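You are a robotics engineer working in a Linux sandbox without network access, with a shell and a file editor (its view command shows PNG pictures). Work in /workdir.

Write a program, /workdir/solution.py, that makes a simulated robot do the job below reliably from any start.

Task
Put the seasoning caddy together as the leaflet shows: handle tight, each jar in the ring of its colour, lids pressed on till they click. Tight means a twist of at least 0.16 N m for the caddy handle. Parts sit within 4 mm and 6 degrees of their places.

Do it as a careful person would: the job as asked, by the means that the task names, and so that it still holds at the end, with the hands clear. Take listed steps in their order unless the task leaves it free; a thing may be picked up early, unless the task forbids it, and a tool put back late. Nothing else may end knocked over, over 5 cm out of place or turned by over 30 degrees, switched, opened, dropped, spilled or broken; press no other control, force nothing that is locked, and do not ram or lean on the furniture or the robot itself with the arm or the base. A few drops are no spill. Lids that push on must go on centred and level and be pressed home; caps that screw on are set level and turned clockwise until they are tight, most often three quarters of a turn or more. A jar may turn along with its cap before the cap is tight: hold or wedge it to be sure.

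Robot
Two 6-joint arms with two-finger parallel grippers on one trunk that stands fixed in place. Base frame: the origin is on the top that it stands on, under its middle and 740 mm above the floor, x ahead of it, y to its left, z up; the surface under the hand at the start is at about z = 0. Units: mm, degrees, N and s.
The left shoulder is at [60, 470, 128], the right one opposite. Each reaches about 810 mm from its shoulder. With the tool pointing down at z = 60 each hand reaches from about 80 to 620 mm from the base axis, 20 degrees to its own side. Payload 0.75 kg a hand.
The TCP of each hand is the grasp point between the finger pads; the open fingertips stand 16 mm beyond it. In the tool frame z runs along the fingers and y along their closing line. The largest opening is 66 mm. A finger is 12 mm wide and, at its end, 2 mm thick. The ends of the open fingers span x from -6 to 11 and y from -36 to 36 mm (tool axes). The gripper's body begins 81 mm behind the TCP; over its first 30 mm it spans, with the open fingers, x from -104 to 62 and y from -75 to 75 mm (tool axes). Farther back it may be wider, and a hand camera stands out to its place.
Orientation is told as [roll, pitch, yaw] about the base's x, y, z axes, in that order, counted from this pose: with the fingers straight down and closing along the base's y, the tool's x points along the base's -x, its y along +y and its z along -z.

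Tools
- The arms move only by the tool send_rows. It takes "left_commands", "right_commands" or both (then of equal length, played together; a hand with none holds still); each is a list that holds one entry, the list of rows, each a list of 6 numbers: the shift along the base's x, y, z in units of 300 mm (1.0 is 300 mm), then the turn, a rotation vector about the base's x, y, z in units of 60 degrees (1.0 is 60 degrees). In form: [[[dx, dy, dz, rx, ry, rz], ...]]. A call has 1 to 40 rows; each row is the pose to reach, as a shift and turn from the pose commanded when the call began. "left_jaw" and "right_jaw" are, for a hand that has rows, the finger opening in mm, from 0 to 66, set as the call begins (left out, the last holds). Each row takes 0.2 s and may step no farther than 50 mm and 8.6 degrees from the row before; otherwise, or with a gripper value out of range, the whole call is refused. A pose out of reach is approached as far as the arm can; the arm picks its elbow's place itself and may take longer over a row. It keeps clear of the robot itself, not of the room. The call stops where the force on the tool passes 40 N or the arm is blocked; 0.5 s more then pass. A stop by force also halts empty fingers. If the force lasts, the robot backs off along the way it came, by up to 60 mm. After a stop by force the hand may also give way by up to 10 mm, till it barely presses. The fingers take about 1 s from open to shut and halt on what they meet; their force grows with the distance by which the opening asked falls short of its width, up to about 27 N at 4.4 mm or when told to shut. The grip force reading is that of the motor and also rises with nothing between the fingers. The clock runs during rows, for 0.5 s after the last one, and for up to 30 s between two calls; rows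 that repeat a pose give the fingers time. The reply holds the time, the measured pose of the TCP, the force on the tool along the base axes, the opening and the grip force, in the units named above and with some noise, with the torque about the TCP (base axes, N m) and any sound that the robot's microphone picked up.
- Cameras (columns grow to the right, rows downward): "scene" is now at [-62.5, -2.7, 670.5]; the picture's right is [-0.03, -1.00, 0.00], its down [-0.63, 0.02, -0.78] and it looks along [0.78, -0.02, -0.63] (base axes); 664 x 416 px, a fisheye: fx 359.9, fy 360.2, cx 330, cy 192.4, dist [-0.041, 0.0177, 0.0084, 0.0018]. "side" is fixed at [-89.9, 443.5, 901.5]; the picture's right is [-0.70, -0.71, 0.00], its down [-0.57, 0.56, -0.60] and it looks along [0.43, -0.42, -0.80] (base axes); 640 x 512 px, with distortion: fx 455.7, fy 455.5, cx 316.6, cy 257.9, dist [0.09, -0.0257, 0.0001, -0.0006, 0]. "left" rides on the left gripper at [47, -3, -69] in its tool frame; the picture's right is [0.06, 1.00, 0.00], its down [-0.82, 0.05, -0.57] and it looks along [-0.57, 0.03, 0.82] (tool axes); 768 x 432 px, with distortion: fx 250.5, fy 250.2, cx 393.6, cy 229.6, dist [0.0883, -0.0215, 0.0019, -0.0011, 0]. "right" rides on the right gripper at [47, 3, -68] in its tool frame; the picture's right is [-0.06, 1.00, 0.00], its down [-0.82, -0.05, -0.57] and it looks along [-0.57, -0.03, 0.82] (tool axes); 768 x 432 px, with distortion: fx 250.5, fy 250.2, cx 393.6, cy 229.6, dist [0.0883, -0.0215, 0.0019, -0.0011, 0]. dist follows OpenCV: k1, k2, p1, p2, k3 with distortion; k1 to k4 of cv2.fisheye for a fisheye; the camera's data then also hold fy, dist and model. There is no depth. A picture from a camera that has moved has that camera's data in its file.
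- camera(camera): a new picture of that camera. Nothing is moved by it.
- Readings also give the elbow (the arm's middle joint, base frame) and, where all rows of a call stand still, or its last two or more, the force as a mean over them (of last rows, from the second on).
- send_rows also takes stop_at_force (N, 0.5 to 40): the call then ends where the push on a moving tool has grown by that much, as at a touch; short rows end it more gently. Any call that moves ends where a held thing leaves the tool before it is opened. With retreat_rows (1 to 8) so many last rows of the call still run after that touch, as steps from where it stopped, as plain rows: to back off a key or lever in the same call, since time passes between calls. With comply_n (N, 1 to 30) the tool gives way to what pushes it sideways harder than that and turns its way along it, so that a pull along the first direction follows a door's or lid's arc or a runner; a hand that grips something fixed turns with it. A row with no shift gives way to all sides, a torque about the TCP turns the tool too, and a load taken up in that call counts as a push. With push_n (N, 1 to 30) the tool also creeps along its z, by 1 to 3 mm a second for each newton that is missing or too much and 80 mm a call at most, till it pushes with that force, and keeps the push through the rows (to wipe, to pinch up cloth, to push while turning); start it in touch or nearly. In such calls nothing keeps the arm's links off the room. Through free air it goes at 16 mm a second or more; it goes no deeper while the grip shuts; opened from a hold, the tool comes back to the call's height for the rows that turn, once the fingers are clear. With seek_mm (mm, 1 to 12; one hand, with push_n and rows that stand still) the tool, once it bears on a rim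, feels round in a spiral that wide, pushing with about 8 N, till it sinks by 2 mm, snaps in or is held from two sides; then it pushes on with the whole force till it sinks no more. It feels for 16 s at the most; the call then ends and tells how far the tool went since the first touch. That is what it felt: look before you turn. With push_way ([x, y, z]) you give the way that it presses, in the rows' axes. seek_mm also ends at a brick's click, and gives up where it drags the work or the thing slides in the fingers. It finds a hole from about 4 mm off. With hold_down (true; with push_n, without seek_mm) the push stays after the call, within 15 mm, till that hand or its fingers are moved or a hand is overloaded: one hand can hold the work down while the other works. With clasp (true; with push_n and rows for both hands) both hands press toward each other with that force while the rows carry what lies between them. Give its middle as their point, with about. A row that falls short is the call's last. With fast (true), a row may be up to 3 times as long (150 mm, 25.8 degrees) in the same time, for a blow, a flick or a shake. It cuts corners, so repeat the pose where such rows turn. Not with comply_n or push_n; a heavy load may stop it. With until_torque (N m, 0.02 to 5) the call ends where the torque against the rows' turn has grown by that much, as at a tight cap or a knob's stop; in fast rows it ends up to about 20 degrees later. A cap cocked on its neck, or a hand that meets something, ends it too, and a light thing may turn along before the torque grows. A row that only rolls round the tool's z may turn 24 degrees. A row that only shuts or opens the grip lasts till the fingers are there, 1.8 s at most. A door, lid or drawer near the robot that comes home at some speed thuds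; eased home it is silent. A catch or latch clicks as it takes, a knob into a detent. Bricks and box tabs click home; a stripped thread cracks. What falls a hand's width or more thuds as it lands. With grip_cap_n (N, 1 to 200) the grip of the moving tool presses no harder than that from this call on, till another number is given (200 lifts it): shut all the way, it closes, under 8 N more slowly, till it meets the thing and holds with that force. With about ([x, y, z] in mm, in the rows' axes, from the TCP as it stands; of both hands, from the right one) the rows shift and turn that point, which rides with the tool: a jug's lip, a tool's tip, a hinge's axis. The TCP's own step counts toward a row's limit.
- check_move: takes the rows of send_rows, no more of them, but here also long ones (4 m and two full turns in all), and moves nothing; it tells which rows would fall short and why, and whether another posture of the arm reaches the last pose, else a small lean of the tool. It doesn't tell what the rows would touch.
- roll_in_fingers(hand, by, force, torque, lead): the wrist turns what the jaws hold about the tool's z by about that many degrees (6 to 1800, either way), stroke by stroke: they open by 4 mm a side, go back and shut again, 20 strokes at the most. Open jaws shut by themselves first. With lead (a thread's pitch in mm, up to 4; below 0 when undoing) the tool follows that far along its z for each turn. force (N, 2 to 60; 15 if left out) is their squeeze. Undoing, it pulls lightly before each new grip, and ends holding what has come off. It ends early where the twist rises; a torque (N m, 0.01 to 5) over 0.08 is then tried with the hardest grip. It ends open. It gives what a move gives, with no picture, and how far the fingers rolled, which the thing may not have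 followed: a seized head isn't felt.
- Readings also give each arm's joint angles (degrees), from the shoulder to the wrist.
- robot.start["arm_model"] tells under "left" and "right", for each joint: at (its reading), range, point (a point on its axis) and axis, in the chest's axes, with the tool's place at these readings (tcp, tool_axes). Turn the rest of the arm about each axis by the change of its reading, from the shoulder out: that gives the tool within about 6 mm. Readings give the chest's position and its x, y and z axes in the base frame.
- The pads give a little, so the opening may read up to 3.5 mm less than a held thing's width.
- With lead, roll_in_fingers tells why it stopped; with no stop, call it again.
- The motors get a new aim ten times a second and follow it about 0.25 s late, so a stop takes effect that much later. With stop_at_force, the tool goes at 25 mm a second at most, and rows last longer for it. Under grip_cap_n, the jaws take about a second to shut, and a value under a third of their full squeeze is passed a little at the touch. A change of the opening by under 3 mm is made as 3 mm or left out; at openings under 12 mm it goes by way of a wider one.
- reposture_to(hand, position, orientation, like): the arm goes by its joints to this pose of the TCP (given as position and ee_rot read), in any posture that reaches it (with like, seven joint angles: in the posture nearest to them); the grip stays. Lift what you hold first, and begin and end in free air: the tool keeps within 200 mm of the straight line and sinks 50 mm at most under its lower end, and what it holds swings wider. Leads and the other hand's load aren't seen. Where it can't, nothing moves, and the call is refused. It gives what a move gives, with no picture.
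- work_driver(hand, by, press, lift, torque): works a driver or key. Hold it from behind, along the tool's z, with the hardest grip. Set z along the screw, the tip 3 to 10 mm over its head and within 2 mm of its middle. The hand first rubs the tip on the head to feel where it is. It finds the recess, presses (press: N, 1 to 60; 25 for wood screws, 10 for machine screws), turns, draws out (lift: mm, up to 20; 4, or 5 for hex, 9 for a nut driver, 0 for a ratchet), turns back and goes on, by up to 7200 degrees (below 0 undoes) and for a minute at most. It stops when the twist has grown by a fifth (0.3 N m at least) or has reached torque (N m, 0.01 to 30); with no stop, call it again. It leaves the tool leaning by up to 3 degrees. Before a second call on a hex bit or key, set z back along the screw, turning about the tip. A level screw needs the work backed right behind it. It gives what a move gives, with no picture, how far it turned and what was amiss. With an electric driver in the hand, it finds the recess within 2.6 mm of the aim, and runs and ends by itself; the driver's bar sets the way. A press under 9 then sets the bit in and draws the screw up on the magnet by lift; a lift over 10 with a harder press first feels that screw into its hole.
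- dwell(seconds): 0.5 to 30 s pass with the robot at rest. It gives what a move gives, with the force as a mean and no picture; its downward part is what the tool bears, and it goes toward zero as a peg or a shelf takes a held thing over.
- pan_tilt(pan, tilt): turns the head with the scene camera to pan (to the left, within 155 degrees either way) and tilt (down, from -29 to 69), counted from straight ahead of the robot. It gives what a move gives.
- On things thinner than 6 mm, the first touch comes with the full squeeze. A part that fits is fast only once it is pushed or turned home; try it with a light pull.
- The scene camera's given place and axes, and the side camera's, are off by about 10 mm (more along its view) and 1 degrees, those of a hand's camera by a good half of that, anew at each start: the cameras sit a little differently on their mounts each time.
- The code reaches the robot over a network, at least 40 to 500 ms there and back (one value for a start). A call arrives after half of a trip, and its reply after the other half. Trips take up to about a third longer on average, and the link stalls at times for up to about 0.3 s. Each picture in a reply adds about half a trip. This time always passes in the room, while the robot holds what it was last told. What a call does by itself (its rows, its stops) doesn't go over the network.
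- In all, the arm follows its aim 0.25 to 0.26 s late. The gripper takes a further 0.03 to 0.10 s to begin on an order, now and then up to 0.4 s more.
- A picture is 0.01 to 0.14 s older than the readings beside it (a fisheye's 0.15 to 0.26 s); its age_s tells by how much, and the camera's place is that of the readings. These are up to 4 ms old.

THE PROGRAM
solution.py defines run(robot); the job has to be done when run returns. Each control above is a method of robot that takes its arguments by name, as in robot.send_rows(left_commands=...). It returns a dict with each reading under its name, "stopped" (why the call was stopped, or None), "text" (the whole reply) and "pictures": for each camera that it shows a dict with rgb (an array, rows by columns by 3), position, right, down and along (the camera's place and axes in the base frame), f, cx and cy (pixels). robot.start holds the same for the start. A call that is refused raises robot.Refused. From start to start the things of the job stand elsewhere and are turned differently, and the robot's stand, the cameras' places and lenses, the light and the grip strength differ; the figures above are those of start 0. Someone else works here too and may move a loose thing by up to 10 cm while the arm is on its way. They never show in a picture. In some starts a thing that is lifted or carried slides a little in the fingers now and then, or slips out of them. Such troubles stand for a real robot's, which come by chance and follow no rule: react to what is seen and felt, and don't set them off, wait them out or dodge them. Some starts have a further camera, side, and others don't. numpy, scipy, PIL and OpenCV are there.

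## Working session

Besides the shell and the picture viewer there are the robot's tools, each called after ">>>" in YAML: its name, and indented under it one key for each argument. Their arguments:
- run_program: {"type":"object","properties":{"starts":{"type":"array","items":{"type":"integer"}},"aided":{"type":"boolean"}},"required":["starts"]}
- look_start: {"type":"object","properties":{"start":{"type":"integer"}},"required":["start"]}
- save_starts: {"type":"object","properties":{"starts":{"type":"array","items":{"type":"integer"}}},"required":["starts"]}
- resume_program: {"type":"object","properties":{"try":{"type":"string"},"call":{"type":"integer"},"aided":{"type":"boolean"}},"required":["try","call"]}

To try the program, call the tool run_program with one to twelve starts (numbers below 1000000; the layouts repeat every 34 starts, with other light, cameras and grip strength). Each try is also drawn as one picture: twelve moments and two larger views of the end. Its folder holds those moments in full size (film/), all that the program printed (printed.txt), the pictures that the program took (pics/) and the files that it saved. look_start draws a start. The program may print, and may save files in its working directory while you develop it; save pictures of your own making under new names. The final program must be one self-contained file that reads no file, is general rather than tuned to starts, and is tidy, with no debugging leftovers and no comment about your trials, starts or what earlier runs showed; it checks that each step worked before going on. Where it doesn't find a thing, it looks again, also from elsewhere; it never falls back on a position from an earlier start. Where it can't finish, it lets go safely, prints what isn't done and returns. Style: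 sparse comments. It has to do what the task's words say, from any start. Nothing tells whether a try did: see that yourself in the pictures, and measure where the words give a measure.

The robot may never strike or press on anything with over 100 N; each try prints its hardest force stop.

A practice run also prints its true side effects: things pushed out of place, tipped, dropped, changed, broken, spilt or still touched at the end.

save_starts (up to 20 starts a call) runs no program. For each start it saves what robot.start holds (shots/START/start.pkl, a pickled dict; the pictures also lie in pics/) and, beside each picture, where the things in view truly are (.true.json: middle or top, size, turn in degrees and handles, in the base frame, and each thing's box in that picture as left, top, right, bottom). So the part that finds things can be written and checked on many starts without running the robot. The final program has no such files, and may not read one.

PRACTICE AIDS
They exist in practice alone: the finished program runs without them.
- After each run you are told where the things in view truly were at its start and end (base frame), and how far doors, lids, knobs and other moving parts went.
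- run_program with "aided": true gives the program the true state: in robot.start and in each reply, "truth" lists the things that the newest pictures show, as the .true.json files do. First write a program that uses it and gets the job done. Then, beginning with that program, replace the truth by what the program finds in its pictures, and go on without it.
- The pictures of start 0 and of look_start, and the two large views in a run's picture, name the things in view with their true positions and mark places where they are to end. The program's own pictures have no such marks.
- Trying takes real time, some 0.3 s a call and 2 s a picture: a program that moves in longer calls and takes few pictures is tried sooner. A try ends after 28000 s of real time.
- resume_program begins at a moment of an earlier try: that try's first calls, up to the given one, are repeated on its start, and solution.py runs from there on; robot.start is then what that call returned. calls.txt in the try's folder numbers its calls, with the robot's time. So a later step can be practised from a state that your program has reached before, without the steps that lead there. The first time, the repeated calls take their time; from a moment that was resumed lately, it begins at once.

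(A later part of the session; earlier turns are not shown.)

```bash
cd /workdir && cat src/j_hands*
```

```text
# ---------------------------------------------------------------- taking and putting

class Grip:
    """How a kind of thing is held: a point of it lies between the pads at some depth of the fingers."""

    def __init__(self, point, depth, width, opening, pitches, frames=None, foot=((0, 0, 0),), hiding=0.0, sideways=0.0):
        self.width, self.opening, self.narrow, self.foot = width, opening, width + 8, foot
        self.pad = np.array([3.0, 0, depth])
        holds = pose(tool_turn(0, pitches), point) @ flat(*-self.pad)
        self.holds = holds if frames is None else np.concatenate([frame @ holds for frame in frames])
        blind = hiding * np.maximum(-pitches - 7.5, 0) + sideways * (np.abs(pitches) > 35)
        self.blind = np.resize(blind, len(self.holds))  # the cost of a hold that shows the foot badly
        self.turns = pose(spin(2, np.arange(0, 360, 15) if frames is None else np.zeros(1)))


STEEP, FLAT = np.arange(-30, 31, 7.5), np.r_[np.arange(-90, -37, 7.5), np.arange(37.5, 91, 7.5)]
GRIPS = {
    SPACER: Grip((0, 0, 15), 12, 16, 36, np.r_[STEEP, FLAT], hiding=0.03),
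    HANDLE: Grip((0, 0, 32), 12, 12, 46, FLAT[np.abs(FLAT) > 40], hiding=2),
    JAR: Grip((0, 0, 52), 8, 52, 66, np.r_[STEEP, FLAT], sideways=60),
    LID: Grip((0, 0, 19.5), 11.5, 17.6, 40, STEEP),
    SPOON: Grip((0, 0, 85), 8, 9, 30, STEEP, [flat(0, 0, 0, a) for a in (90, -90)], hiding=1),
    FALLEN: Grip((0, 0, 55), 13, 9, 32, FLAT[np.abs(FLAT) > 40], hiding=2),
    PLATE: Grip((0, 0, -3), 10, 30, 52, STEEP, [flat(*42 * side, 0, bearing(side) + a) for side in SIDES for a in (0, 180)],
                np.c_[PINS, np.zeros(4)]),
}
GRIPS[SPACER].turns = np.concatenate([GRIPS[SPACER].turns, pose(spin(1, 180), 26 * UP) @ GRIPS[SPACER].turns])
HOVER = 50.0


def squared_up(kind, M):
    """The pose of a round thing that leans, turned on its axis so that its y is level."""
    if kind in (PLATE, SPOON) or not 3 < lean_of(M) < 177:
        return M
    return pose(spin(2, bearing(M[:3, 2])) @ spin(1, lean_of(M)), M[:3, 3])


def next_probe(misses, play):
    """The likeliest offset of a hole, given the offsets at which it was missed."""
    spots = grid(6, 0.5)
    odds = (1 + (norm(spots) / 2) ** 2) ** -2
    for miss in misses:
        odds *= 1 - 0.9 / (1 + (norm(spots - miss) / play) ** 4)
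    return spots[np.argmax(odds @ (1 / (1 + (norm(spots[:, None] - spots) / play) ** 4)))]


class Planner(Scout):
    """Chooses arms, holds and places to set things down in between."""

    def costs(self, arm, kind, M, without, holds=None, rise=HOVER, tight=False):
        """What each hold costs at each turn of a thing at this pose; infinite where it can't be had."""
        grip = GRIPS[kind]
        T = M @ grip.turns @ (grip.holds if holds is None else holds)[:, None]
        shape, T = T.shape[:2], T.reshape(-1, 4, 4)
        slack = np.minimum(arm.slack(T), arm.slack(shifted(T, rise * UP)) + 6)
        tilt, heel = 180 - lean_of(T), np.degrees(np.arcsin(np.abs(T[:, 2, 1]).clip(0, 1)))
        cost, fit = np.full(len(T), np.inf), (slack > 1) & (tilt < 61) & (heel < 30)
        if fit.any():
            T, balls = T[fit], hand_balls(grip.narrow if tight else grip.opening)
            room = [self.room(arm, shifted(T, z * UP), balls, without) for z in (0, 6, 22, rise)]
            own = np.min([clearance(arm, shifted(T, z * UP), balls, [Thing(kind, M)]) for z in (3, 15, 30)], 0)
            free = np.minimum(np.min(room[1:], 0), 13 if kind is PLATE or arm.load else own + 4)
            graze = np.maximum(2 - np.minimum(room[0] + 2.5, free), 0)
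            cost[fit] = np.where((graze <= 6 * tight) & (free > -1), 0.25 * np.maximum(8 - free, 0) ** 2 + 5 * graze ** 2 + 60 * tight, np.inf)
            cost[fit] += 0.15 * np.maximum(10 - foot_room(arm, T, grip.narrow), 0) ** 2
        cost += 0.02 * np.maximum(18 - slack, 0) ** 2 + (tilt / 20) ** 2 + (heel / 8) ** 2
        return cost.reshape(shape)

    def take_costs(self, thing, without=()):
        """The costs of each arm's holds on a thing. Where it is hemmed in, the fingers open only a little."""
        M = squared_up(thing.kind, thing.pose)
        for tight in (False, True):
            costs = np.array([self.costs(arm, thing.kind, M, [thing, *without], tight=tight).min(1) for arm in self.arms])
            if np.isfinite(costs.min()):
                break
        return costs + self.grudges[thing.kind]

    def put_costs(self, kind, seat, without=()):
        costs = [self.costs(arm, kind, seat.pose, without, rise=max(seat.entry + 25, 40)).min(1) for arm in self.arms]
        return np.array(costs) + GRIPS[kind].blind * bool(seat.on)

    def free_spots(self, thing, r, near, count):
        """Level places on the table or a mat with this much room around, the handiest to some points first."""
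        spots = patch((110, 500), (-420, 420), 15)
        others = [other for other in self.things if other is not thing]
        under = tops(others, spots[:, None] + circle(r + 8, 5, gap=10)[:, :3])
        spots[:, 2] = np.minimum(under.max(1), MAT_TOP)
        low = np.min(gaps(others, spots[:, None] + np.vstack([circle(r + 14, 7, gap=8), circle(r / 2, 7)])[:, :3]), 1)
        cost = sum(np.maximum(norm(spots[:, :2] - point[:2]) - 400, 0) ** 2 for point in near) / 100
        cost += 4 * np.maximum(60 - gaps(others, spots + 60 * UP, 90.0), 0) + 0.05 * norm(spots - self.base.pose[:3, 3])
        cost[(np.ptp(under, axis=1) > 0) | (low < 6) | (norm(spots - thing.middle) < 60)] = np.inf
        best = []
        while len(best) < count and np.isfinite(cost.min()):
            best.append(flat(*spots[cost.argmin()]))
            cost[norm(spots - spots[cost.argmin()]) < 50] = np.inf
        return best

    def spoon_seats(self):
        return [Seat(self.plate, flat(*hole, -WELL, bearing(hole)), WELL, 1.0) for hole in SPOON_HOLES]

    def spare_seats(self, thing, near):
        """Places where a thing can be set down for a while."""
        kind = thing.kind
        if kind is PLATE:
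            return [Seat(None, thing.pose @ flat(0, 0, 0, a)) for a in (0, 90, 180, 270)] + [
                Seat(self.base, flat(0, 0, PLATE_TOP, a), 10) for a in (90, 180, 270)]
        if kind is SPOON:
            return [seat for seat in self.spoon_seats() if self.occupant(kind, seat) in (None, thing)]
        poses = self.free_spots(thing, kind.high[0], near, 5) if kind not in (HANDLE, FALLEN) else []
        if kind in (HANDLE, FALLEN) or kind is not LID and abs(thing.pose[2, 2]) < 0.7:
            spots = self.free_spots(thing, max(kind.middle[2], 1.5 * kind.high[0]), near, 3)
            poses += [spot @ laid(kind, a) for spot in spots for a in range(0, 360, 45)]
        return [Seat(None, M) for M in poses]

    def level_seat(self, thing, takes):
        """The handiest place to stand a thing up."""
        def cost(seat):
            puts = self.put_costs(thing.kind, seat, [thing])
            return min((takes + puts).min(), 200 + puts.min())

        seats = [Seat(None, M) for M in self.free_spots(thing, thing.kind.high[0], [self.arms[takes.min(1).argmin()].shoulder], 8)]
        if not seats:
            raise Retry("there is no room to stand the " + thing.name + " up")
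        return min(seats, key=cost)

    def plan(self, thing, seat):
        """The thing to move, the arm and hold for it, and where it goes: to its seat, or down for a better hold."""
        takes = self.take_costs(thing)
        if thing.kind is JAR and lean_of(thing.pose) > 5:
            seat = self.level_seat(thing, takes)
        puts = self.put_costs(thing.kind, seat, [thing])
        best = ((takes + puts).min(), takes + puts, seat)
        if 12 + takes.min() + puts.min() < best[0]:
            near = [self.arms[costs.min(1).argmin()].shoulder for costs in (takes, puts)]
            for spare in self.spare_seats(thing, near):
                between = self.put_costs(thing.kind, spare, [thing])
                cost = 12 + (takes + between).min() + min((between + puts).min(), 100 + between.min())
                if cost < best[0]:
                    best = (cost, takes + between, spare)
        if best[0] > 60 and thing.kind is not PLATE:
            thing, best = self.make_room(thing, puts) or (thing, best)
        if not np.isfinite(best[0]):
            raise Retry("no hold on the " + thing.name + " gets it to its place", thing)
        side, hold = np.unravel_index(best[1].argmin(), best[1].shape)
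        dbg('plan', thing.name, thing.middle, lean_of(thing.pose), self.arms[side].side, 'hold', hold, 'cost', best[0], takes.min(), puts.min(), 'to', best[2].pose[:3, 3], lean_of(best[2].pose), best[2] is seat)  #DBG
        return thing, side, hold, best[2]

    def make_room(self, thing, puts):
        """A neighbour that is in the way of a good hold on a thing, and a plan to set it aside."""
        def worth(takes):
            return min((takes + puts).min(), 40 + takes.min(), 999)

        now = worth(self.take_costs(thing))
        others = [other for other in self.all_of(SPACER, HANDLE, JAR, LID) if other is not thing and not other.done]
        for other in sorted(others, key=lambda other: norm(other.middle - thing.middle))[:3]:
            if worth(self.take_costs(thing, [other])) < now - 20:
                takes = self.take_costs(other)
                options = [(takes + self.put_costs(other.kind, spare, [other]), spare) for spare in self.spare_seats(other, [other.middle])
                           if norm(spare.pose[:3, 3] - thing.middle) > 110]
                best = min(((costs.min(), costs, spare) for costs, spare in options), key=lambda option: option[0], default=(np.inf,))
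                if np.isfinite(best[0]):
                    return other, best

    def best_turn(self, arm, kind, M, hold, without, rise=HOVER, tight=False):
        turns = GRIPS[kind].turns
        cost = self.costs(arm, kind, M, without, hold[None], rise, tight)[0] + np.abs(arm.joints(M @ turns @ hold)[:, 5] - arm.q[5]) / 120
        if not np.isfinite(cost.min()):
            raise Retry("no free hold on the " + kind.name)
        return turns[cost.argmin()]


class Hands(Planner):
    """Takes things and puts them on their seats, guided by the hand's camera."""

    def spot(self, thing, view, strict=False):
        """Corrects the pose of a thing from a close view."""
        eye = view.pose[:3, 3]
        for other in self.all_of(JAR, LID, HANDLE, SPOON):
            if other is not thing and (thing.kind is PLATE or norm(other.middle - eye) < norm(thing.middle - eye) - 30):
                view.hide_thing(other.kind, other.pose)
        least, score = {SPOON: 0.12, JAR: 0.48 if strict else 0.36}.get(thing.kind, 0.25), -1
        free = np.r_[np.ones(5), 0.01 if thing.kind is SPOON else 1]  # seen edge-on, a spoon doesn't show its turn
        if thing.seat and thing.seat.on:
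            score, M = examine(thing.kind, [thing.pose], [view], 1, free * (0.8 if thing.kind is JAR else 2))
        if score < min(1.4 * least, 0.5):
            score, M = examine(thing.kind, [thing.pose], [view], 4 if thing.kind is SPOON else 10, free * 3, 5)
        dbg('  spot', thing.name, score, apart(M, thing.pose), versus(thing.kind, M))  #DBG
        show(view, 'spot', (thing.kind.shape, M))  #DBG
        if score < least:
            raise Retry("the " + thing.name + " is not where it was thought to be", thing)
        thing.pose = M

    def reach_for(self, arm, thing, hold):
        """Brings the open fingers around a thing; gives the way aside that keeps them off the arm's foot."""
        kind, grip = thing.kind, GRIPS[thing.kind]
        thing.pose = squared_up(kind, thing.pose)
        tight = np.isinf(self.costs(arm, kind, thing.pose, [thing], hold[None]).min())
        thing.pose = thing.pose @ self.best_turn(arm, kind, thing.pose, hold, [thing], tight=tight)
        T, out = thing.pose @ hold, unit((thing.middle - arm.shoulder) * [1, 1, 0])
        aside = np.clip(8 - foot_room(arm, T, grip.opening), 0, 25)
        self.travel(arm, shifted(T, aside * out + HOVER * UP), grip.opening)
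        self.spot(thing, self.shoot(arm))
        T = thing.pose @ hold
        out = (out - T[:3, 1] * (out @ T[:3, 1])) * [1, 1, 0]
        if tight or aside > 2:
            arm.set_jaw(grip.narrow)
            T = shifted(T, np.clip(6 - foot_room(arm, T, grip.narrow), 0, 4) * out)
        arm.follow(np.array([shifted(T, z * UP + min(aside, z / 2.5) * out) for z in (36, 24, 14)]))
        arm.arrive(shifted(T, 3.5 * UP), [grip.pad], 1.3, 3, 0.6)
        if arm.force[2] < BUMP:
            arm.sink_to(T)
        if arm.force[2] > BUMP:
            arm.relax()
        if norm(apart(arm.tool, T)[:3]) > 7:
            raise Retry("the fingers don't get around the " + thing.name, thing)
        return min(aside, 15) * out

    @staticmethod
    def shut(arm, thing, width):
        arm.set_jaw(0)
        if abs(arm.width + 1.5 - width) > 4.5:
            raise Retry("the fingers missed the " + thing.name, thing)

    def take(self, arm, thing, hold):
        aside = self.reach_for(arm, thing, hold)
        T, pad = thing.pose @ hold, flat(*GRIPS[thing.kind].pad)
        self.shut(arm, thing, GRIPS[thing.kind].width)
        dbg('  closed', arm.width, twist(inverse(T) @ arm.tool))  #DBG
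        stray = twist(inverse(arm.tool @ pad) @ T @ pad) * [1, 0, 1, 0, 1, 0]
        thing.seat = None
        arm.load, arm.grip = thing, pad @ untwist(stray) @ inverse(hold @ pad)
        if norm(aside) > 2 and thing.kind is SPACER:
            arm.follow(straight(arm.tool, shifted(arm.tool, aside + 30 * UP), 10))
        arm.rise(HOVER)
        self.feel_load(arm)

    @staticmethod
    def feel_load(arm):
        thing = arm.load
        if arm.width < GRIPS[thing.kind].width - 6:
            arm.load = None
            thing.pose = shifted(thing.pose, (carry(arm.tool @ arm.grip, thing.kind.middle) - thing.middle) * [1, 1, 0])
            raise Retry("the " + thing.name + " has slipped out of the fingers", thing)

    def check_load(self, arm, view, doubt):
        """Measures how the load sits in the fingers. In doubt, it may have slid or tipped by much."""
        self.feel_load(arm)
        kind, tool = arm.load.kind, arm.tool
        frame, M = tool @ flat(*GRIPS[kind].pad), tool @ arm.grip
        heels = np.arange(-8, 9, 4) if kind in (JAR, LID) else np.zeros(1)
        tips = frame @ pose((spin(0, heels)[:, None] @ spin(1, np.arange(-16, 17, 2))).reshape(-1, 3, 3)) @ inverse(frame) @ M
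        if kind is SPOON:
            shown = stick_alone(view, M)
            guesses = peaks(kind.held, tips, [shown], np.outer(np.arange(-3, 3.1, 0.5), tool[:3, 1]), 1.2, 1)
            spread, lead = [0.7, 1, 0.7, 2, 3, 1], 1.0
        else:
            shown = view
            guesses = peaks(kind.held, tips, [shown], grid(12, 1) @ tool[:3, [0, 2, 1]].T, 2.0, 10)
            spread, lead = [2, 0.7, 2, 1.5, 4, 3], 1.25 if doubt else 1.5
        fits = [Fit(kind.held, M, [shown], [1, 0.7, 1, 1, 2, 3], (4, 3, 2, 1.5), frame),
                max((Fit(kind.held, guess, [shown], spread, (4, 3, 2, 1.5), frame) for _, guess in guesses), key=lambda fit: fit.support)]
        found = fits[int(fits[1].support > lead * fits[0].support)].pose
        dbg('  load', arm.width, *[x for fit in fits for x in (fit.share, fit.count, twist(inverse(frame) @ fit.pose @ inverse(M) @ frame))], 'alt' * (found is not fits[0].pose), versus(kind, found))  #DBG
        show(view, 'load', (kind.held, found))  #DBG
        arm.grip = inverse(tool) @ found
        view.hide_thing(kind, found)

    def check_caddy(self, view):
        """Corrects the pose of the caddy from a close view."""
        shown, shape = self.caddy()
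        moved = search(shape, [shown.pose @ flat(0, 0, 0, a) for a in range(-6, 7, 2)], [view], grid(8, 1), 1.2)[1]
        fits = [Fit(shape, M, [view], [2, 2, 0.7, 0.15, 0.15, 0.7], (4, 3, 2, 1.5)) for M in (shown.pose, moved)]
        fit = fits[int(fits[1].share > fits[0].share + 0.12)]
        dbg('  caddy', *[x for fit in fits for x in (fit.share, fit.count, apart(fit.pose, shown.pose))], versus(shown.kind, fit.pose))  #DBG
        show(view, 'caddy', (shape, fit.pose))  #DBG
        if fit.count > 40 and fit.share < 0.3:
            raise Retry("the caddy is not where it was", self.base)
        if fit.count > 40:
            self.move_caddy(levelled(fit.pose) @ inverse(shown.pose) @ self.base.pose)

    def line_up(self, arm, seat, turned, doubt):
        """Holds the load over its seat and measures both; tells by how far the aim had to be mended."""
        thing = arm.load
        self.travel(arm, shifted(seat.pose @ turned @ inverse(arm.grip), (seat.entry + 22) * UP))
        view, before = self.shoot(arm), inverse(seat.pose) @ arm.tool @ arm.grip
        self.check_load(arm, view, doubt)
        if seat.on and thing is not self.plate:
            self.check_caddy(view)
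        return norm(apart(inverse(seat.pose) @ arm.tool @ arm.grip, before)[:2])

    def put(self, arm, seat):
        """Feels for the seat with the load, and looks anew after every few misses."""
        thing, misses, arm.clicked = arm.load, [], False
        turned = self.best_turn(arm, thing.kind, seat.pose, inverse(arm.grip), [thing], seat.entry + 25)
        for attempt in range(14):
            if (attempt in (0, 2, 6, 10) or thing.kind is SPOON) and self.line_up(arm, seat, turned, attempt > 0) > 1.2:
                misses = []
            T, foot = seat.pose @ turned @ inverse(arm.grip), carry(arm.grip @ inverse(turned), GRIPS[thing.kind].foot)
            aim = shifted(T, next_probe(misses, seat.play))
            arm.arrive(shifted(aim, (seat.entry + 4) * UP), foot, 0.6 * seat.play if seat.on else 3.0)
            touch = self.lower(arm, aim, seat.entry, 3.5 if thing.kind is JAR else 5.5)
            miss = np.mean(carry(touch, foot) - carry(T, foot), 0)
            dbg('   probe', aim[:2, 3] - T[:2, 3], miss - seat.entry * UP)  #DBG
            home = miss[2] < max(seat.entry - {SPACER: 10, JAR: 25}.get(thing.kind, 20), 3.5)
            if not seat.on or (self.press(arm, home) if thing.kind is LID else home):
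                return self.let_go(arm, seat, turned)
            misses.append(miss * [1, 1, 0])
            arm.rise(max(seat.entry + 8 - miss[2], 4), learn=0.0)
            if miss[2] > seat.entry + 12:
                raise Retry("something is in the way of the " + thing.name, seat.on)
            if thing.kind is SPOON and 1.5 < abs(miss[2] - seat.entry) < 10:
                arm.grip = arm.grip @ flat(0, 0, seat.entry - miss[2])
        raise Retry("the " + thing.name + " doesn't go into its place", self.base)

    @staticmethod
    def lower(arm, home, entry, push):
        """Lowers the hand step by step, gently at the entry and at home, till the load bears; gives the pose of the first touch."""
        high, idle, poses = entry + 4, arm.force[2], []
        lead = arm.tool[:3, 3] - home[:3, 3] - high * UP
        if lead[2] > 3 and idle > BUMP:
            return arm.tool
        while high > -10:
            high -= 3.5 if high > entry - 5 else np.clip(high - 2, 3.5, 9)
            arm.sink_to(shifted(home, high * UP))
            now, lag = arm.tool[2, 3] - home[2, 3], arm.tool[:3, 3] - home[:3, 3] - high * UP - lead
            poses.append(arm.tool)
            dbg('    sink', high, now, arm.force - idle * UP, (arm.tool - home)[:2, 3])  #DBG
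            if arm.force[2] - idle > (push if now > 2 else 3.5) or lag[2] > (7 if now > 2 else 4) or norm(lag[:2]) > 6:
                break
        return next(T for T in poses if T[2, 3] < poses[-1][2, 3] + 1)

    @staticmethod
    def press(arm, home):
        """Presses ever harder on what is nearly home; tells whether it has clicked in."""
        for _ in range(14 * home):
            if arm.clicked or norm(arm.force) > 34 or arm.push(2.5)["stopped"]:
                break
            dbg('    press', arm.tool[:3, 3], arm.force, 'snap' * arm.clicked)  #DBG
        return arm.clicked

    def let_go(self, arm, seat, turned):
        thing, arm.load = arm.load, None
        thing.seat, thing.pose = seat, seat.pose @ turned
        if thing.kind is LID and seat.on:
            seat.thing, thing.done = thing, True
        arm.relax()
        arm.set_jaw(GRIPS[thing.kind].opening)
        arm.rise(HOVER)
        if thing.kind is FALLEN and seat.on:
            thing.kind = SPOON
        if thing.kind is SPOON:
            M = self.look_on(seat, SPOON, self.look(thing.middle + 40 * UP, 170, 25 * seat.pose[:2, 0], [arm]))
            if M is None:
                raise Retry("the spoon doesn't show in its hole", thing)
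            thing.pose = M
        elif not thing.done:
            self.spot(thing, self.shoot(arm), strict=True)
```

```bash
cd /workdir && cat src/i_scout*
```

```text
class Scout(Cell):
    """Calibrates the arms, finds the things and keeps track of them."""

    LOOSE = [JAR] * 4 + [LID] * 4 + [SPACER] * 4 + [HANDLE] + [SPOON] * 4

    def __init__(self, robot):
        super().__init__(robot)
        self.plate = self.base = self.rack = self.rig = None
        self.table = self.margins = None  # the bounds in x and y of where things stand, and of where they may get to
        self.lost, self.searches = [], 0  # things that went astray; each search for them looks from other sides
        self.rings = {}  # their places on the plate, by colour

    def glance(self, pan, tilt):
        """Rough places of the plate, the base and the leaflet, from the head."""
        self.robot.pan_tilt(pan=pan, tilt=tilt)
        self.robot.dwell(seconds=0.5)
        head = View(self.robot.camera(camera="scene")["pictures"]["scene"])
        yaws = range(-45, 45, 6)
        score, plate = find_board(PLATE, [flat(0, 0, z, a) for a in yaws for z in (26, 46)], [head], patch((160, 480), (-480, 480), 80))
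        spots = patch((160, 480), (-480, 480), 10)
        spots = spots[norm(spots[:, :2] - plate[:2, 3]) > 170]
        red = np.nan_to_num(head.tint(spots[:, None] + grid(80, 20) + BOARD_TOP * UP)[..., 0])
        spot = spots[np.minimum(red, np.percentile(red, 95)).mean(1).argmax()]
        base = find_board(BASE, [flat(0, 0, plate[2, 3] - 36, a) for a in yaws], [head], [spot])[1]
        leaflet = find_board(LEAFLET, [flat(0, 0, 0, a) @ LEAFLET_LEAN for a in (-4, 0, 4)], [head], patch((460, 540), (-320, 320), 80))[1]
        dbg('glance', score, plate[:3, 3], base[:3, 3], (leaflet @ inverse(LEAFLET_LEAN))[:3, 3])  #DBG
        if score < 0.35:
            raise Retry("the plate is not to be seen")
        self.plate = Thing(PLATE, flat(*plate[:2, 3], MAT_TOP + 26, yaw_of(plate)))
        self.base = Thing(BASE, flat(*base[:2, 3], 0, yaw_of(base)))
        self.things = self.all_of(TRUNK, ARM_FOOT) + [self.plate, self.base]
        self.set_room(shifted(leaflet, [-20, 0, 0]), base[1, 3] + 25)

    def set_room(self, leaflet, middle):
        """Places the leaflet, and the walls about the table's middle."""
        self.things = [thing for thing in self.things if thing.kind not in (LEAFLET, WALLS)]
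        self.things += [Thing(LEAFLET, leaflet), Thing(WALLS, flat((leaflet @ inverse(LEAFLET_LEAN))[0, 3], middle))]
        self.table = (80, 620), (middle - 620, middle + 600)
        self.margins = (0, 680), (middle - 640, middle + 680)

    def sight(self, view, thing, wide=False):
        """Enters a view of the plate or the base into the calibration."""
        M = self.rig.place_of(thing.mark)
        points = carry(M, 80 * np.c_[np.r_[CORNERS, SIDES], np.zeros(8)])
        view.unmask()
        self.rig.forget(view, thing.mark)
        local = carry(inverse(view.pose), points)
        if view.sees(view.pixels(local)).sum() < 3 or local[:, 2].min() < 50 or norm(local).mean() > 420:
            return False
        if wide:
            turns = [M @ flat(0, 0, z, a) for a in range(-12, 13, 4) for z in (-12, 0, 12)]
            M = search(thing.kind.shape, turns, [view], grid(66, 3), 2.5)[1]
        fit = Fit(thing.kind.shape, M, [view], [20, 20, 20, 5, 5, 5], (9, 7, 5, 3, 2, 1.5) if wide else (4, 3, 2, 1.5))
        if wide: dbg('sight', view.arm.side, thing.name, fit.share, fit.count)  #DBG
        if fit.share > (0.65 if thing is self.plate else 0.5):
            self.rig.add(view, thing.mark, fit)
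            return True
        return False

    def refit(self, views):
        for _ in range(2):
            for view, thing in itertools.product(views, (self.plate, self.base)):
                self.sight(view, thing)
            self.rig.solve()
        for thing in (self.plate, self.base):
            thing.pose = self.rig.place_of(thing.mark)
        dbg('refit', np.sort(self.rig.strain)[::-1].round(), self.arms[0].errors, self.arms[1].errors)  #DBG

    def calibrate(self):
        """Each hand looks at the plate and at the base with its wrist turned in many ways."""
        self.rig, views = Rig(self.arms), []
        for thing in (self.plate, self.base):
            thing.mark = self.rig.mark(thing.pose)
        for arm in sorted(self.arms, key=lambda arm: norm(arm.shoulder - self.plate.pose[:3, 3])):
            good = 0
            for thing, count in zip(sorted((self.plate, self.base), key=lambda thing: norm(arm.shoulder - thing.pose[:3, 3])), (5, 2)):
                middle = self.rig.place_of(thing.mark)[:3, 3]
                T = np.concatenate([self.vantages(arm, middle, distance, (-30, -10, 10, 28)) for distance in (250, 300)])
                for goal in spread_out(arm, T, count):
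                    self.travel(arm, goal, 66)
                    views.append(self.shoot(arm))
                    if self.sight(views[-1], thing, wide=True):
                        self.rig.solve()
                        good += 1
            if good < 3:
                raise Retry("too few good views to calibrate the " + arm.side + " hand")
        self.refit(views)
        if np.median(self.rig.strain) > 30:
            raise Retry("the views of the plate and the base don't agree")
        return views

    def survey(self, nudge=0.0):
        """Pictures of the whole table."""
        views = []
        for arm in sorted(self.arms, key=lambda arm: arm.parked):
            for row, out in enumerate((40, 250, 460)):
                for x in (170, 330, 490)[::(-1) ** row]:
                    target = np.array([x, self.base.pose[1, 3] + np.sign(arm.shoulder[1]) * (out + nudge), 0])
                    views += self.look(target, 270, (nudge, nudge), [arm])
        return views

    def fill_in(self, views, bounds):
        """Adds views of the places within some bounds that fewer than two of these show."""
        spots, views = patch(*bounds, 30) + 30 * UP, list(views)
        clear = gaps(self.all_of(WALLS, LEAFLET, ARM_FOOT, TRUNK), spots) > 15
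        spots = spots[clear & (tops(self.things, spots) <= MAT_TOP) & (spots[:, 0] < 570)]
        for _ in range(8):
            spots = spots[np.sum([shows(view, spots) for view in views], 0) < 2]
            crowd = norm(spots[:, None] - spots) < 90
            if not len(spots) or crowd.sum(1).max() < 3:
                break
            crowd = crowd[crowd.sum(1).argmax()]
            new = self.look(spots[crowd].mean(0) * [1, 1, 0], 290, 60 * SIDES[len(views) % 4])
            dbg('fill in', len(spots), spots[crowd].mean(0), len(new))  #DBG
            views, spots = views + new, spots if new and shows(new[0], spots[crowd]).any() else spots[~crowd]
        return views

    def take_stock(self):
        """Finds everything that the job needs."""
        for arm in self.arms[::-1]:
            self.park(arm)
        for pan, tilt in ((0, 58), (12, 50), (-12, 50)):
            try:
                self.glance(pan, tilt)
                views = self.calibrate()
                break
            except Retry:
                dbg('RETRY calibration')  #DBG
                for arm in self.arms:
                    arm.errors = np.zeros(18)
                    self.park(arm)
        else:
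            raise GiveUp("the plate and the base were not found")
        self.floor = 135.0
        views += self.survey()
        self.refit(views)
        self.find_fixtures(views)
        self.read_plate(views)
        self.find_missing(self.fill_in(views, self.table), self.table)
        self.find_all(*self.LOOSE)
        self.floor = 85.0

    def find_fixtures(self, views):
        turns = [flat(0, 0, 0, a) for a in range(-12, 13, 4)]
        mat = find_board(MAT, turns, views, grid(80, 80) + self.plate.pose[:3, 3] * [1, 1, 0])[1]
        spots = [spot for spot in patch((360, 520), (-560, 480), 80) if norm(spot - mat[:3, 3]) > 280]
        score, rack = find_board(RACK, turns, views, spots)
        if score < 0.3:
            raise GiveUp("the spoons' rack was not found")
        leaflet = find_board(LEAFLET, [self.all_of(LEAFLET)[0].pose], views, [np.array([20, 0, 0])])[1]
        self.set_room(leaflet, rack[1, 3] + 285)
        self.rack = Thing(RACK, rack)
        self.things += [Thing(MAT, mat), self.rack]

    def read_plate(self, views):
        """Turns the plate's frame so that the orange ring has its place in the leaflet, and notes the rings' colours."""
        best = watchers(views, self.plate.pose[:3, 3], [], 6)
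        tints = [mean_tint(best, carry(self.plate.pose, circle(30.5, 0, *ring)[:, :3])) for ring in RINGS]
        colours = [COLOURS[i] for i in match_colours(np.array(tints), RING_TINTS)]
        quarters = colours.index("orange") - 1
        self.plate.pose = self.plate.pose @ flat(0, 0, 0, 90 * quarters)
        self.rings = dict(zip(np.roll(colours, -quarters), RINGS))
        self.base.pose = self.base.pose @ flat(0, 0, 0, -90 * round((yaw_of(self.base.pose) + 90) / 90))
        dbg('plate', yaw_of(self.plate.pose), 'base', yaw_of(self.base.pose), list(map(str, self.rings)))  #DBG

    def missing(self):
        kinds = list(self.LOOSE)
        for thing in self.all_of(FALLEN, *kinds):
            kinds.remove(SPOON if thing.kind is FALLEN else thing.kind)
        return kinds

    def missing_colours(self):
        return [colour for colour in COLOURS if colour not in [jar.colour for jar in self.all_of(JAR)]]

    def occupant(self, kind, seat):
        """The thing of this kind that stands on a seat, well or badly."""
        return next((thing for thing in self.all_of(kind) if norm(thing.middle - carry(seat.pose, kind.middle)) < 20), None)

    def look_on(self, seat, kind, views):
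        """The thing of this kind that these views show on a seat, if any."""
        best = watchers(views, carry(seat.pose, (kind.high[2] - 2) * UP), self.things, 5)
        on_plate = kind is SPOON and seat.on is self.plate
        if best:
            shown = [yellowed(view) for view in best] if on_plate else best
            score, M = examine(kind, [seat.pose], shown, 4)
            if kind is SPOON:
                turned = examine(kind, seat.pose @ pose(spin(2, np.arange(15, 360, 15))), shown, 4, guesses=3)
                score, M = turned if turned[0] > score + 0.08 else (score, M)
            elif kind is JAR:
                score, M = examine_jar(M, best, self.things)
            dbg('seated', kind.name, score, on_plate and spoon_merit(M, best), apart(M, seat.pose), versus(kind, M))  #DBG
            if score + spoon_merit(M, best) > 0.5 if on_plate else score > (0.24 if kind is SPOON else 0.4):
                return M

    def find_missing(self, views, bounds):
        """Enters the loose things that these views show and that aren't known yet."""
        for seat in [Seat(self.rack, flat(*hole, MAT_TOP, 180)) for hole in RACK_HOLES]:
            M = self.look_on(seat, SPOON, views) if SPOON in self.missing() and not self.occupant(SPOON, seat) else None
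            if M is not None:
                self.things.append(Thing(SPOON, M))
                self.things[-1].seat = seat
        found = hunt([kind for kind in self.missing() if kind is not SPOON], views, *bounds, self.things)
        found = [thing for thing in found if thing.kind is not JAR or nearest_colour(thing.tint) in self.missing_colours()]
        jars, free = [thing for thing in found if thing.kind is JAR], [COLOURS.index(colour) for colour in self.missing_colours()]
        for jar, i in zip(jars, match_colours(np.array([jar.tint for jar in jars]).reshape(-1, 2), FILL_TINTS[free])):
            jar.colour = COLOURS[free[i]]
        for thing in found: dbg('found', thing.name, getattr(thing, 'colour', ''), thing.score, thing.middle, lean_of(thing.pose))  #DBG
        self.things += found
        for jar in jars:
            if jar.score < 0.62 or lean_of(jar.pose) > 1:
                others = [thing for thing in self.things if thing is not jar]
                best = watchers(views + self.look_about(jar.middle), jar.middle + 12 * UP, others, 7)
                jar.pose = examine_jar(jar.pose, best, others)[1] if best else jar.pose
        if self.missing_colours():
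            self.find_strays(views, bounds)
        if SPOON in self.missing() and any(thing.kind in (SPOON, FALLEN) for thing in self.lost):
            self.find_fallen(views, bounds)

    def find_strays(self, views, bounds):
        """Enters the jars that don't stand on the table, each after a second look."""
        for colour, M in stray_jars(views, *bounds, self.things):
            if colour in self.missing_colours():
                fresh = unexplained(self.look_about(carry(M, JAR.middle)), self.things)
                score, M = examine(JAR, [M], fresh, 2) if fresh else (0, M)
                dbg('second look', colour, score, carry(M, JAR.middle), lean_of(M), versus(JAR, M))  #DBG
                if score > 0.42:
                    self.things.append(Thing(JAR, M))
                    self.things[-1].colour = colour

    def find_fallen(self, views, bounds):
        """Enters a spoon that is in no hole, after a second look."""
        for score, M in fallen_spoons(views, *bounds, self.things)[:3]:
            middle = carry(M, FALLEN.middle)
            fresh = self.look_about(middle) if score > 0.55 else []
            guesses = fallen_spoons(fresh + views, *(middle[:2, None] + [-22, 22]), self.things)[:2] if fresh else []
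            found = [examine_spoon(M, best) for _, M in guesses
                     for best in [watchers(fresh + views, carry(M, FALLEN.middle), self.things, 4)] if len(best) > 1]
            dbg('fallen?', score, middle, *[x for s, M in found for x in ('|', s, carry(M, FALLEN.middle), versus(FALLEN, M))])  #DBG
            score, M = max(found, key=lambda t: t[0], default=(0, None))
            if score > 1.05:
                return self.things.append(Thing(FALLEN, M))

    def look_about(self, middle, turned=0.0):
        asides = np.array([(-90, 0, 0), (50, 90, 0), (50, -90, 0)]) @ spin(2, turned).T
        return [view for aside in asides for view in self.look(middle * [1, 1, 0], 280, aside[:2])]

    def around(self, middle):
        return [np.clip([at - 150, at + 150], *ends) for at, ends in zip(middle, self.margins)]

    def find_again(self, thing):
        """Looks for a thing that isn't where it was thought to be: on its seat, then near that place."""
        views = self.look_about(thing.middle)
        self.things.remove(thing)
        if thing.done:
            thing.done, thing.seat.thing = False, None
        M = self.look_on(thing.seat, thing.kind, views) if thing.seat and thing.seat.on else None
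        if M is None:
            self.lost.append(thing)
            return self.find_missing(views, self.around(thing.middle))
        thing.pose = M
        self.things.append(thing)

    def find_all(self, *kinds):
        """Looks for what is missing of these kinds: where it was last, then all over the table."""
        def wanted():
            return set(kinds) & set(self.missing())

        places = [thing.middle for thing in self.lost[::-1] if (SPOON if thing.kind is FALLEN else thing.kind) in kinds][:2]
        places += [self.rack.pose[:3, 3]] * (SPOON in kinds)
        for middle in places:
            if wanted():
                self.searches += 1
                bounds = self.around(middle)
                self.find_missing(self.fill_in(self.look_about(middle, 50 * self.searches), bounds), bounds)
        for nudge in (50, -50):
            if wanted():
                self.find_missing(self.fill_in(self.survey(nudge), self.table), self.margins)

    def move_caddy(self, M):
        """Notes a new pose of the base; what is built on it goes along."""
        change = levelled(M @ inverse(self.base.pose))
        for thing in self.things:
            if thing.done or thing is self.base:
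                thing.pose = change @ thing.pose

    def caddy(self):
        """The board that shows best where the caddy is, and its look."""
        shown, loads = self.plate if self.plate.done else self.base, [arm.load for arm in self.arms]
        things = [thing for thing in self.all_of(*self.LOOSE) if thing not in loads and norm(thing.middle - shown.pose[:3, 3]) < 200]
        return shown, Pile(shown, LABELS * self.plate.done, things)

    def find_large(self, thing):
        """Looks anew for the loose plate or for the caddy."""
        loose = thing is self.plate and not thing.done
        shown, shape = (thing, PLATE.shape) if loose else self.caddy()
        views = self.look_about(shown.pose[:3, 3])
        turns = [shown.pose @ flat(0, 0, 0, a) for a in range(-42, 45, 6)]
        score, M = find_board(Kind(shown.name, shape, shown.kind.solids), turns, views, grid(80, 80))
        dbg('find_large', shown.name, score, apart(M, shown.pose))  #DBG
        if score < 0.4:
            raise Retry("the " + shown.name + " is not to be seen", thing)
        if loose:
            shown.pose = M
        else:
            self.move_caddy(M @ inverse(shown.pose) @ self.base.pose)


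def spread_out(arm, T, count):
    """Some of these poses that differ most at the wrist, in the order of its roll."""
    if not len(T):
        return T
    q = arm.joints(T)[:, 3:] * [1, 1, 0.25]
    picks = [np.argmax(norm(q - q.mean(0)))]
    while len(picks) < min(count, len(T)):
        picks.append(np.argmax(norm(q[:, None] - q[picks]).min(1)))
    return T[sorted(picks, key=lambda i: -q[i, 2] * np.sign(arm.q[5]))]
```

```bash
cd /workdir && cat src/h_find*
```

```text
# ---------------------------------------------------------------- finding things in pictures

COLOURS = ("green", "orange", "red", "white")
RING_TINTS = np.array([(-0.32, 0.88), (0.34, 0.55), (0.8, 0.2), (0.02, 0.04)])
FILL_TINTS = np.array([(-0.13, 0.55), (0.3, 0.43), (0.63, 0.34), (0.02, 0.1)])


def lying(heading, z, dip=0.0):
    return pose(spin(2, heading) @ spin(1, 90 - dip), (0, 0, z))


def laid(kind, heading):
    """A round thing on its side, with its middle over the origin."""
    return lying(heading, *{HANDLE: (12, 4), FALLEN: (4.5, 0)}.get(kind, (kind.high[0], 0))) @ flat(*-kind.middle)


def rests(kind, spot, things):
    """The ways in which a loose thing may rest near a spot: on the table, on a board or across a board's edge."""
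    reach = 90 if kind is HANDLE else kind.high[0] + 14
    levels = np.unique(tops(things, spot + np.vstack([circle(r, 0, gap=8) for r in (reach / 2, reach)])[:, :3]))
    poses, low = [flat(0, 0, z) for z in levels], levels[0]
    if kind is SPACER:
        poses += [lying(a, z + 8) @ flat(0, 0, -13) for a in range(0, 180, 20) for z in levels]
    elif kind is HANDLE:
        slopes = [(z, 5) for z in levels] + [(low, 12), (low + 11, -4)] * (len(levels) > 1)
        poses += [lying(a, z + 8.5, dip) @ flat(0, 0, -7) for a in range(0, 360, 10) for z, dip in slopes]
    elif len(levels) > 1:
        poses += [pose(spin(2, a) @ spin(1, lean), (0, 0, low + z)) for a in range(0, 360, 45) for lean, z in ((13, 5), (24, 9))]
    return shifted(np.array(poses), spot * [1, 1, 0])


def patch(xs, ys, step):
    return np.array([(x, y, 0.0) for x in np.arange(xs[0], xs[1] + 1, step) for y in np.arange(ys[0], ys[1] + 1, step)])


def shows(view, points, size=14.0):
    """Whether a view shows these points with some room around, from near enough and from above."""
    C = view.pose
    eye, local = C[:3, 3] - points, carry(inverse(C), points)
    around = view.sees(view.pixels(local[..., None, :] + size * np.c_[SIDES, np.zeros(4)])).all(-1)
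    return around & (local[..., 2] > 40) & (eye[..., 2] > 0.45 * norm(eye)) & (norm(eye) < 480)


def watchers(views, point, things, count=3):
    """The views that show a point best, among those with a free line of sight."""
    eyes = [(view, view.pose[:3, 3] - point) for view in views if shows(view, point)]
    eyes.sort(key=lambda entry: norm(entry[1]) ** 2 / entry[1][2])
    free = (view for view, eye in eyes if gaps(things, point + unit(eye) * np.arange(14, 170, 7)[:, None], 5.0).min() > 0)
    return list(itertools.islice(free, count))


def mean_tint(views, points, manner=None):
    tints = np.concatenate([view.tint(points, manner) for view in views])
    tints = tints[~np.isnan(tints[:, 0])]
    return np.median(tints, 0) if len(tints) else np.zeros(2)


def match_colours(tints, known):
    """Which of the known tints each of these is, none of them twice."""
    return min(itertools.permutations(range(len(known)), len(tints)), key=lambda order: np.sum((known[list(order)] - tints) ** 2))


def nearest_colour(tint):
    return COLOURS[norm(FILL_TINTS - tint).argmin()]


def fill_tint(M, views):
    return mean_tint(views, carry(M, np.vstack([circle(10, z)[:, :3] for z in (25, 40)])), "smooth")


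def find_board(kind, poses, views, spots):
    """The score and pose of a large thing, looked for around each of these spots."""
    def nearest(M):
        return sorted(views, key=lambda view: norm(view.pose[:3, 3] - carry(M, kind.middle)))[:4]

    tries = [shifted(np.array(poses), spot) for spot in spots]
    tries = sorted((search(kind.shape, M, nearest(M[0]), grid(40, 5), 2.5) for M in tries), key=lambda t: -t[0])
    score, M = max((search(kind.shape, [pose(spin(2, a) @ M[:3, :3], M[:3, 3]) for a in (-4, -2, 0, 2, 4)], nearest(M), grid(8, 2), 1.2)
                    for _, M in tries[:4]), key=lambda t: t[0])
    return score, Fit(kind.shape, M, nearest(M), [5, 5, 0.01, 0.01, 0.01, 3], (3, 2, 1.5)).pose


def examine(kind, poses, views, half=8, slack=3.0, guesses=1):
    """The score and pose of a loose thing that may be near one of these poses."""
    poses, level = np.array(poses), kind not in (SPOON, FALLEN) and np.abs(np.array(poses)[:, 2, 2]).min() > 0.996
    step = np.clip(min(norm(carry(poses[0], kind.skin) - view.pose[:3, 3]).min() for view in views) / 70, 0.8, 2)
    spread = slack * np.array([1, 1, 1, 2, 2, 2] if len(views) > 1 else [1, 1, 0.1, 0.7, 0.7, 2])
    if len(poses) > 30:
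        M = search(kind.shape, poses[::5 if len(poses) > 40 else 1], views, grid(half, 4), 2.5)[1]
        poses = poses[poses[:, :3, 2] @ M[:3, 2] > 0.94]

    def settled(M):
        if not level:
            fit = Fit(kind.shape, M, views, spread, (4, 3, 2, 1.5))
            M = fit.pose
        if kind not in (SPOON, FALLEN) and abs(M[2, 2]) > 0.996:
            M = pose(turn(swing(M[:3, 2], UP * M[2, 2])) @ M[:3, :3], M[:3, 3])
            fit = Fit(kind.shape, M, views, spread * [1, 1, 1, 0.01, 0.01, 1], (4, 3, 2, 1.5)[2 - 2 * level:])
        return fit

    M = max((settled(M) for _, M in peaks(kind.shape, poses, views, grid(half, step), 2.5, guesses)), key=lambda fit: fit.share).pose
    return likeness(kind, M, views), M


def leanings(step, most):
    """Turns that spread a thing's axis evenly, up to some lean."""
    return pose(np.array([spin(2, a) @ spin(1, lean) for lean in range(0, most + 1, step)
                          for a in np.linspace(0, 360, int(360 * np.sin(np.radians(lean)) / step) + 1, endpoint=False)]))


def tumbles(spot, views, things, count):
    """The best scores and poses of a jar at any lean near a spot."""
    poses, top = leanings(15, 105) @ flat(*-JAR.middle), tops(things, spot + grid(50, 25)).max()
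    poses = shifted(poses, spot * [1, 1, 0] - carry(poses, JAR.skin)[..., 2:].min(1) * UP)
    return peaks(JAR.shape, poses, views, np.vstack([grid(25, 5) + z * UP for z in np.arange(0, top + 6, 5)]), 2.5, count)


def examine_jar(M, views, things):
    """The score and pose of a jar that is near a pose, and may stand, lean on something or lie on its side."""
    spot, nods = carry(M, JAR.middle), flat(*JAR.middle) @ leanings(5, 10) @ flat(*-JAR.middle)
    guesses = [search(JAR.shape, guess @ nods, views, np.vstack([grid(4, 2) + z * UP for z in (-2, 0, 2)]), 2.5)[1]
               for _, guess in tumbles(spot, views, things, 8)]
    guesses += [guess @ pose(spin(1, 180), 51.5 * UP) for guess in guesses if lean_of(guess) > 70]
    found = [examine(JAR, [guess], views, 2) for guess in [M] + guesses]
    found += [examine(JAR, [flat(*spot[:2], z)], views, 14) for z in (0, MAT_TOP, BOARD_TOP)]
    boards = [thing for thing in things if thing.kind in (MAT, RACK, BASE)]
    merits = [score + 0.04 * (lean_of(M) < 1) + 0.02 * min(gaps(boards, carry(M, JAR.skin)).min() + 1.5, 0) for score, M in found]
    dbg('   jar?', *['%.2f/%.2f/%.0f' % (merits[i], found[i][0], lean_of(found[i][1])) for i in np.argsort(merits)[::-1][:7]], 'level %.2f' % max(f[0] * (lean_of(f[1]) < 1) for f in found), versus(JAR, found[np.argmax(merits)][1]))  #DBG
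    return found[np.argmax(merits)]


def strangeness(M, view):
    """How much the colours of a jar's filling differ from all that lies around it."""
    middle = carry(M, 28 * UP)
    halo = middle + circle(56, 0, gap=5)[:, :3] @ turn(swing(UP, unit(view.pose[:3, 3] - middle))).T
    filling = carry(M, np.vstack([circle(14, 45), circle(14, 20)])[:, :3])
    inside, around = (np.log(sample(view.image(), view.project(points)) + 8) for points in (filling, halo))
    return np.median(norm(inside[:, None] - around).min(1))


def likeness(kind, M, views):
    """How much the views look like this thing at this pose, by its outline and its colour."""
    score = search(kind.shape, [M], views, np.zeros((1, 3)), 1.2)[0]
    if kind in (SPACER, HANDLE):
        tints = np.concatenate([view.tint(carry(M, circle(4, 10)[:, :3])) for view in views])
        score += 0.3 * np.mean(tints[:, 1] > 0.75) - 0.1
    if kind is JAR:
        score += 2 * min(np.mean([strangeness(M, view) for view in views]), 0.12) - 0.1
    return score


def vacant(kind, M, things):
    """Whether a thing at this pose keeps out of the others. Rings and holes look like jars and lids, so these must be off the boards."""
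    axis = carry(M, np.linspace(4, kind.high[2] - 4, 6)[:, None] * UP)
    over = [np.abs(carry(inverse(thing.pose), axis)[:, :2]).max(1).min() for thing in things if thing.kind in (PLATE, BASE)]
    others = [thing for thing in things if thing.kind not in (MAT, RACK)]
    return gaps(others, np.maximum(axis + UP, [-1e4, -1e4, 5])).min() > 4 and (kind not in (JAR, LID) or min(over) > 80)


def brass_spots(views, spots):
    """Those of the spots where some views show brass, the plainest first."""
    hits = []
    for view in views:
        points = spots + np.array([8, 16, 24])[:, None, None] * UP
        tint, eye = view.tint(points), view.pose[:3, 3] - spots
        brass = np.clip(tint[..., 1] - 0.8, 0, 0.4) * (np.abs(tint[..., 0] - 0.35) < 0.45)
        valid = (eye[:, 2] > 0.45 * norm(eye)) & (norm(eye) < 450) & (carry(inverse(view.pose), spots)[:, 2] > 40)
        hits.append(np.where(valid[None], brass, np.nan))
    seen = np.sum(~np.isnan(hits), 0)
    strength, found = (np.nansum(hits, 0) / (seen + 1)).max(0), []
    while strength.max() > 0.03 and len(found) < 16:
        found.append(spots[strength.argmax()])
        strength[norm(spots - found[-1]) < 15] = 0
    return found


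def hunt(kinds, views, xs, ys, things, least=0.36):
    """Loose things of these kinds within some bounds, the likeliest first. A kind is listed once for each that is wanted."""
    found, kinds, things, known = [], list(kinds), list(things), len(things)
    for kind in dict.fromkeys(kinds):
        if kind in (SPACER, HANDLE):
            spots = patch(xs, ys, 4)
            spots[:, 2] = np.maximum(tops(things, spots) - MAT_TOP, 0)
            spots = brass_spots(views, spots[gaps([thing for thing in things if thing.kind is not MAT], spots + 28 * UP, 3.0) > 2])
        else:
            near = [(spot, watchers(views, spot + 15 * UP + kind.middle, things)) for spot in patch(xs, ys, 44)]
            tries = [search(kind.shape, [flat(*spot[:2], 5)], best, grid(24, 4), 2.5) for spot, best in near if best]
            spots = []
            for _, M in sorted(tries, key=lambda t: -t[0]):
                if len(spots) < 12 and all(norm(M[:2, 3] - spot[:2]) > 20 for spot in spots) and vacant(kind, M, things):
                    spots.append(M[:3, 3] * [1, 1, 0])
        for spot in spots:
            best = watchers(views, spot + (45 if kind is JAR else 22) * UP, things, 4)
            if best:
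                found.append((*examine(kind, rests(kind, spot, things), best), kind, best))
    for score, M, kind, best in sorted(found, key=lambda t: -t[0]):
        if kind in kinds and score > least and vacant(kind, M, things):
            kinds.remove(kind)
            things.append(Thing(kind, M))
            things[-1].tint, things[-1].score = fill_tint(M, best), score
    return things[known:]


def unexplained(views, things):
    """These views, with the edges of these things masked."""
    for view, thing in itertools.product(views, things):
        if thing.kind.shape:
            view.hide_edges(thing.kind.shape, thing.pose)
    return views


def stray_jars(views, xs, ys, things):
    """Colours and poses of what may be jars that have tumbled or landed on something within some bounds, the likeliest first."""
    near = [(spot, watchers(views, spot + 45 * UP, [], 4)) for spot in patch(xs, ys, 50)]
    unexplained(views, things)
    tries = [(*tumbles(spot, best, things, 1)[0], best) for spot, best in near if len(best) > 1]
    taken, found = [thing.middle for thing in things if thing.kind in (JAR, LID)], []
    for _, M, best in sorted(tries, key=lambda t: -t[0]):
        if len(found) < 6 and all(norm(carry(M, JAR.middle) - middle) > 35 for middle in taken):
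            taken.append(carry(M, JAR.middle))
            found.append((*examine_jar(M, best, things), best))
    for score, M, best in found: dbg('  stray', nearest_colour(fill_tint(M, best)), score, carry(M, JAR.middle), lean_of(M), versus(JAR, M))  #DBG
    return [(nearest_colour(fill_tint(M, best)), M) for score, M, best in sorted(found, key=lambda t: -t[0]) if score > 0.44]


# pairs of points in and just out of a spoon's outline: along it from its middle, and aside
SPOON_PROBES = np.array([[(z, 0), (z, 8.5)] for z in range(-49, 25, 9)] + [[(z, y), (z, 15)] for z, y in ((37, 7), (41, 3), (45, 7))]
                        + [[(-51, 0), (-60, 0)], [(50, 0), (60, 0)]], np.float32)


def spoon_score(ends, views):
    """How much a spoon between these pairs of ends stands out as yellower than what lies on both its sides."""
    score, seen = 0.0, 0.3
    for view in views:
        local = carry(inverse(view.pose), ends).astype(np.float32)[:, None, None, None]
        middle, axis = local.mean(-2), unit(local[..., 1, :] - local[..., 0, :])
        aside = unit(np.cross(axis, middle)) * np.float32([1, -1])[:, None, None, None]
        uv = view.pixels(middle + SPOON_PROBES[..., :1] * axis + SPOON_PROBES[..., 1:] * aside)
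        rise, shown = -np.diff(sample(view.yellowness, uv))[..., 0].max(1), view.sees(uv).all((1, 3))
        score, seen = score + np.mean(shown * (rise / (np.abs(rise) + 0.07)).clip(-0.3), 1), seen + shown.mean(1)
    return score / seen + 0.02 * np.minimum(ends[..., 2].min(1) - 2, 0)


def spoon_merit(M, views):
    return spoon_score(carry(M, [0 * UP, 110 * UP])[None], views)[0]


def settle_spoon(ends, views):
    """The best score and pose of a spoon, bred from these guesses of its ends."""
    dice = np.random.default_rng(0)
    for jitter in (3, 2, 2, 1.5, 1, 1, 0.5, 0.5):
        score = spoon_score(ends, views)
        best = ends[np.argsort(-score)[:30]]
        a, b, c = best[dice.integers(30, size=(3, 400))]
        ends = np.concatenate([best, a + 0.5 * (b - c) + dice.normal(0, jitter, a.shape)])
    return score.max(), pose(turn(swing(UP, unit(best[0, 1] - best[0, 0]))), best[0].mean(0)) @ flat(*-FALLEN.middle)


def examine_spoon(M, views):
    """The score and pose of a spoon that is near a pose, either way round and at any turn."""
    turns, shown = M @ flat(*FALLEN.middle) @ pose(spin(2, np.arange(0, 360, 30))), [yellowed(view) for view in views]
    found = [examine(FALLEN, turns @ pose(spin(1, a)) @ flat(0, 0, z - 55), shown, 2, guesses=2) for a in (0, 180) for z in range(-8, 9, 4)]
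    return max(((score + spoon_merit(M, views), M) for score, M in found), key=lambda t: t[0])


def fallen_spoons(views, xs, ys, things):
    """Scores and poses of what may be spoons that are in no hole, the likeliest first."""
    for view, thing in itertools.product(views, things):
        if thing.kind in (LID, SPOON, FALLEN):
            view.hide_thing(thing.kind, thing.pose)
    ways = np.array([np.outer([-55, 55], way) + 4.5 * UP for way in circle(1, 0, gap=0.1)[:, :3]] + [np.outer([z, z + 110], UP) for z in (0, 27)])
    tries, taken, found = [], [], []
    for spot in patch(xs, ys, 44):
        spots = spot + grid(20, 4)
        ends = (ways + (spots + tops(things, spots)[:, None] * UP)[:, None, None]).reshape(-1, 2, 3)
        for view in watchers(views, spot + 25 * UP, [], 3):
            score = spoon_score(ends, [view])
            tries.append((score.max(), ends[score.argmax()], view.pose[:3, 3]))
    for _, ends, eye in sorted(tries, key=lambda t: -t[0]):
        if len(found) < 10 and all(norm(ends - other).max() > 20 for other in taken):
            taken.append(ends)
            depths = 0.92 + grid(0.28, 0.02)[:, :2, None]
            found.append(settle_spoon(eye + (ends - eye) * depths, watchers(views, ends.mean(0), [], 6) or views))
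    return sorted(found, key=lambda t: -t[0])
```

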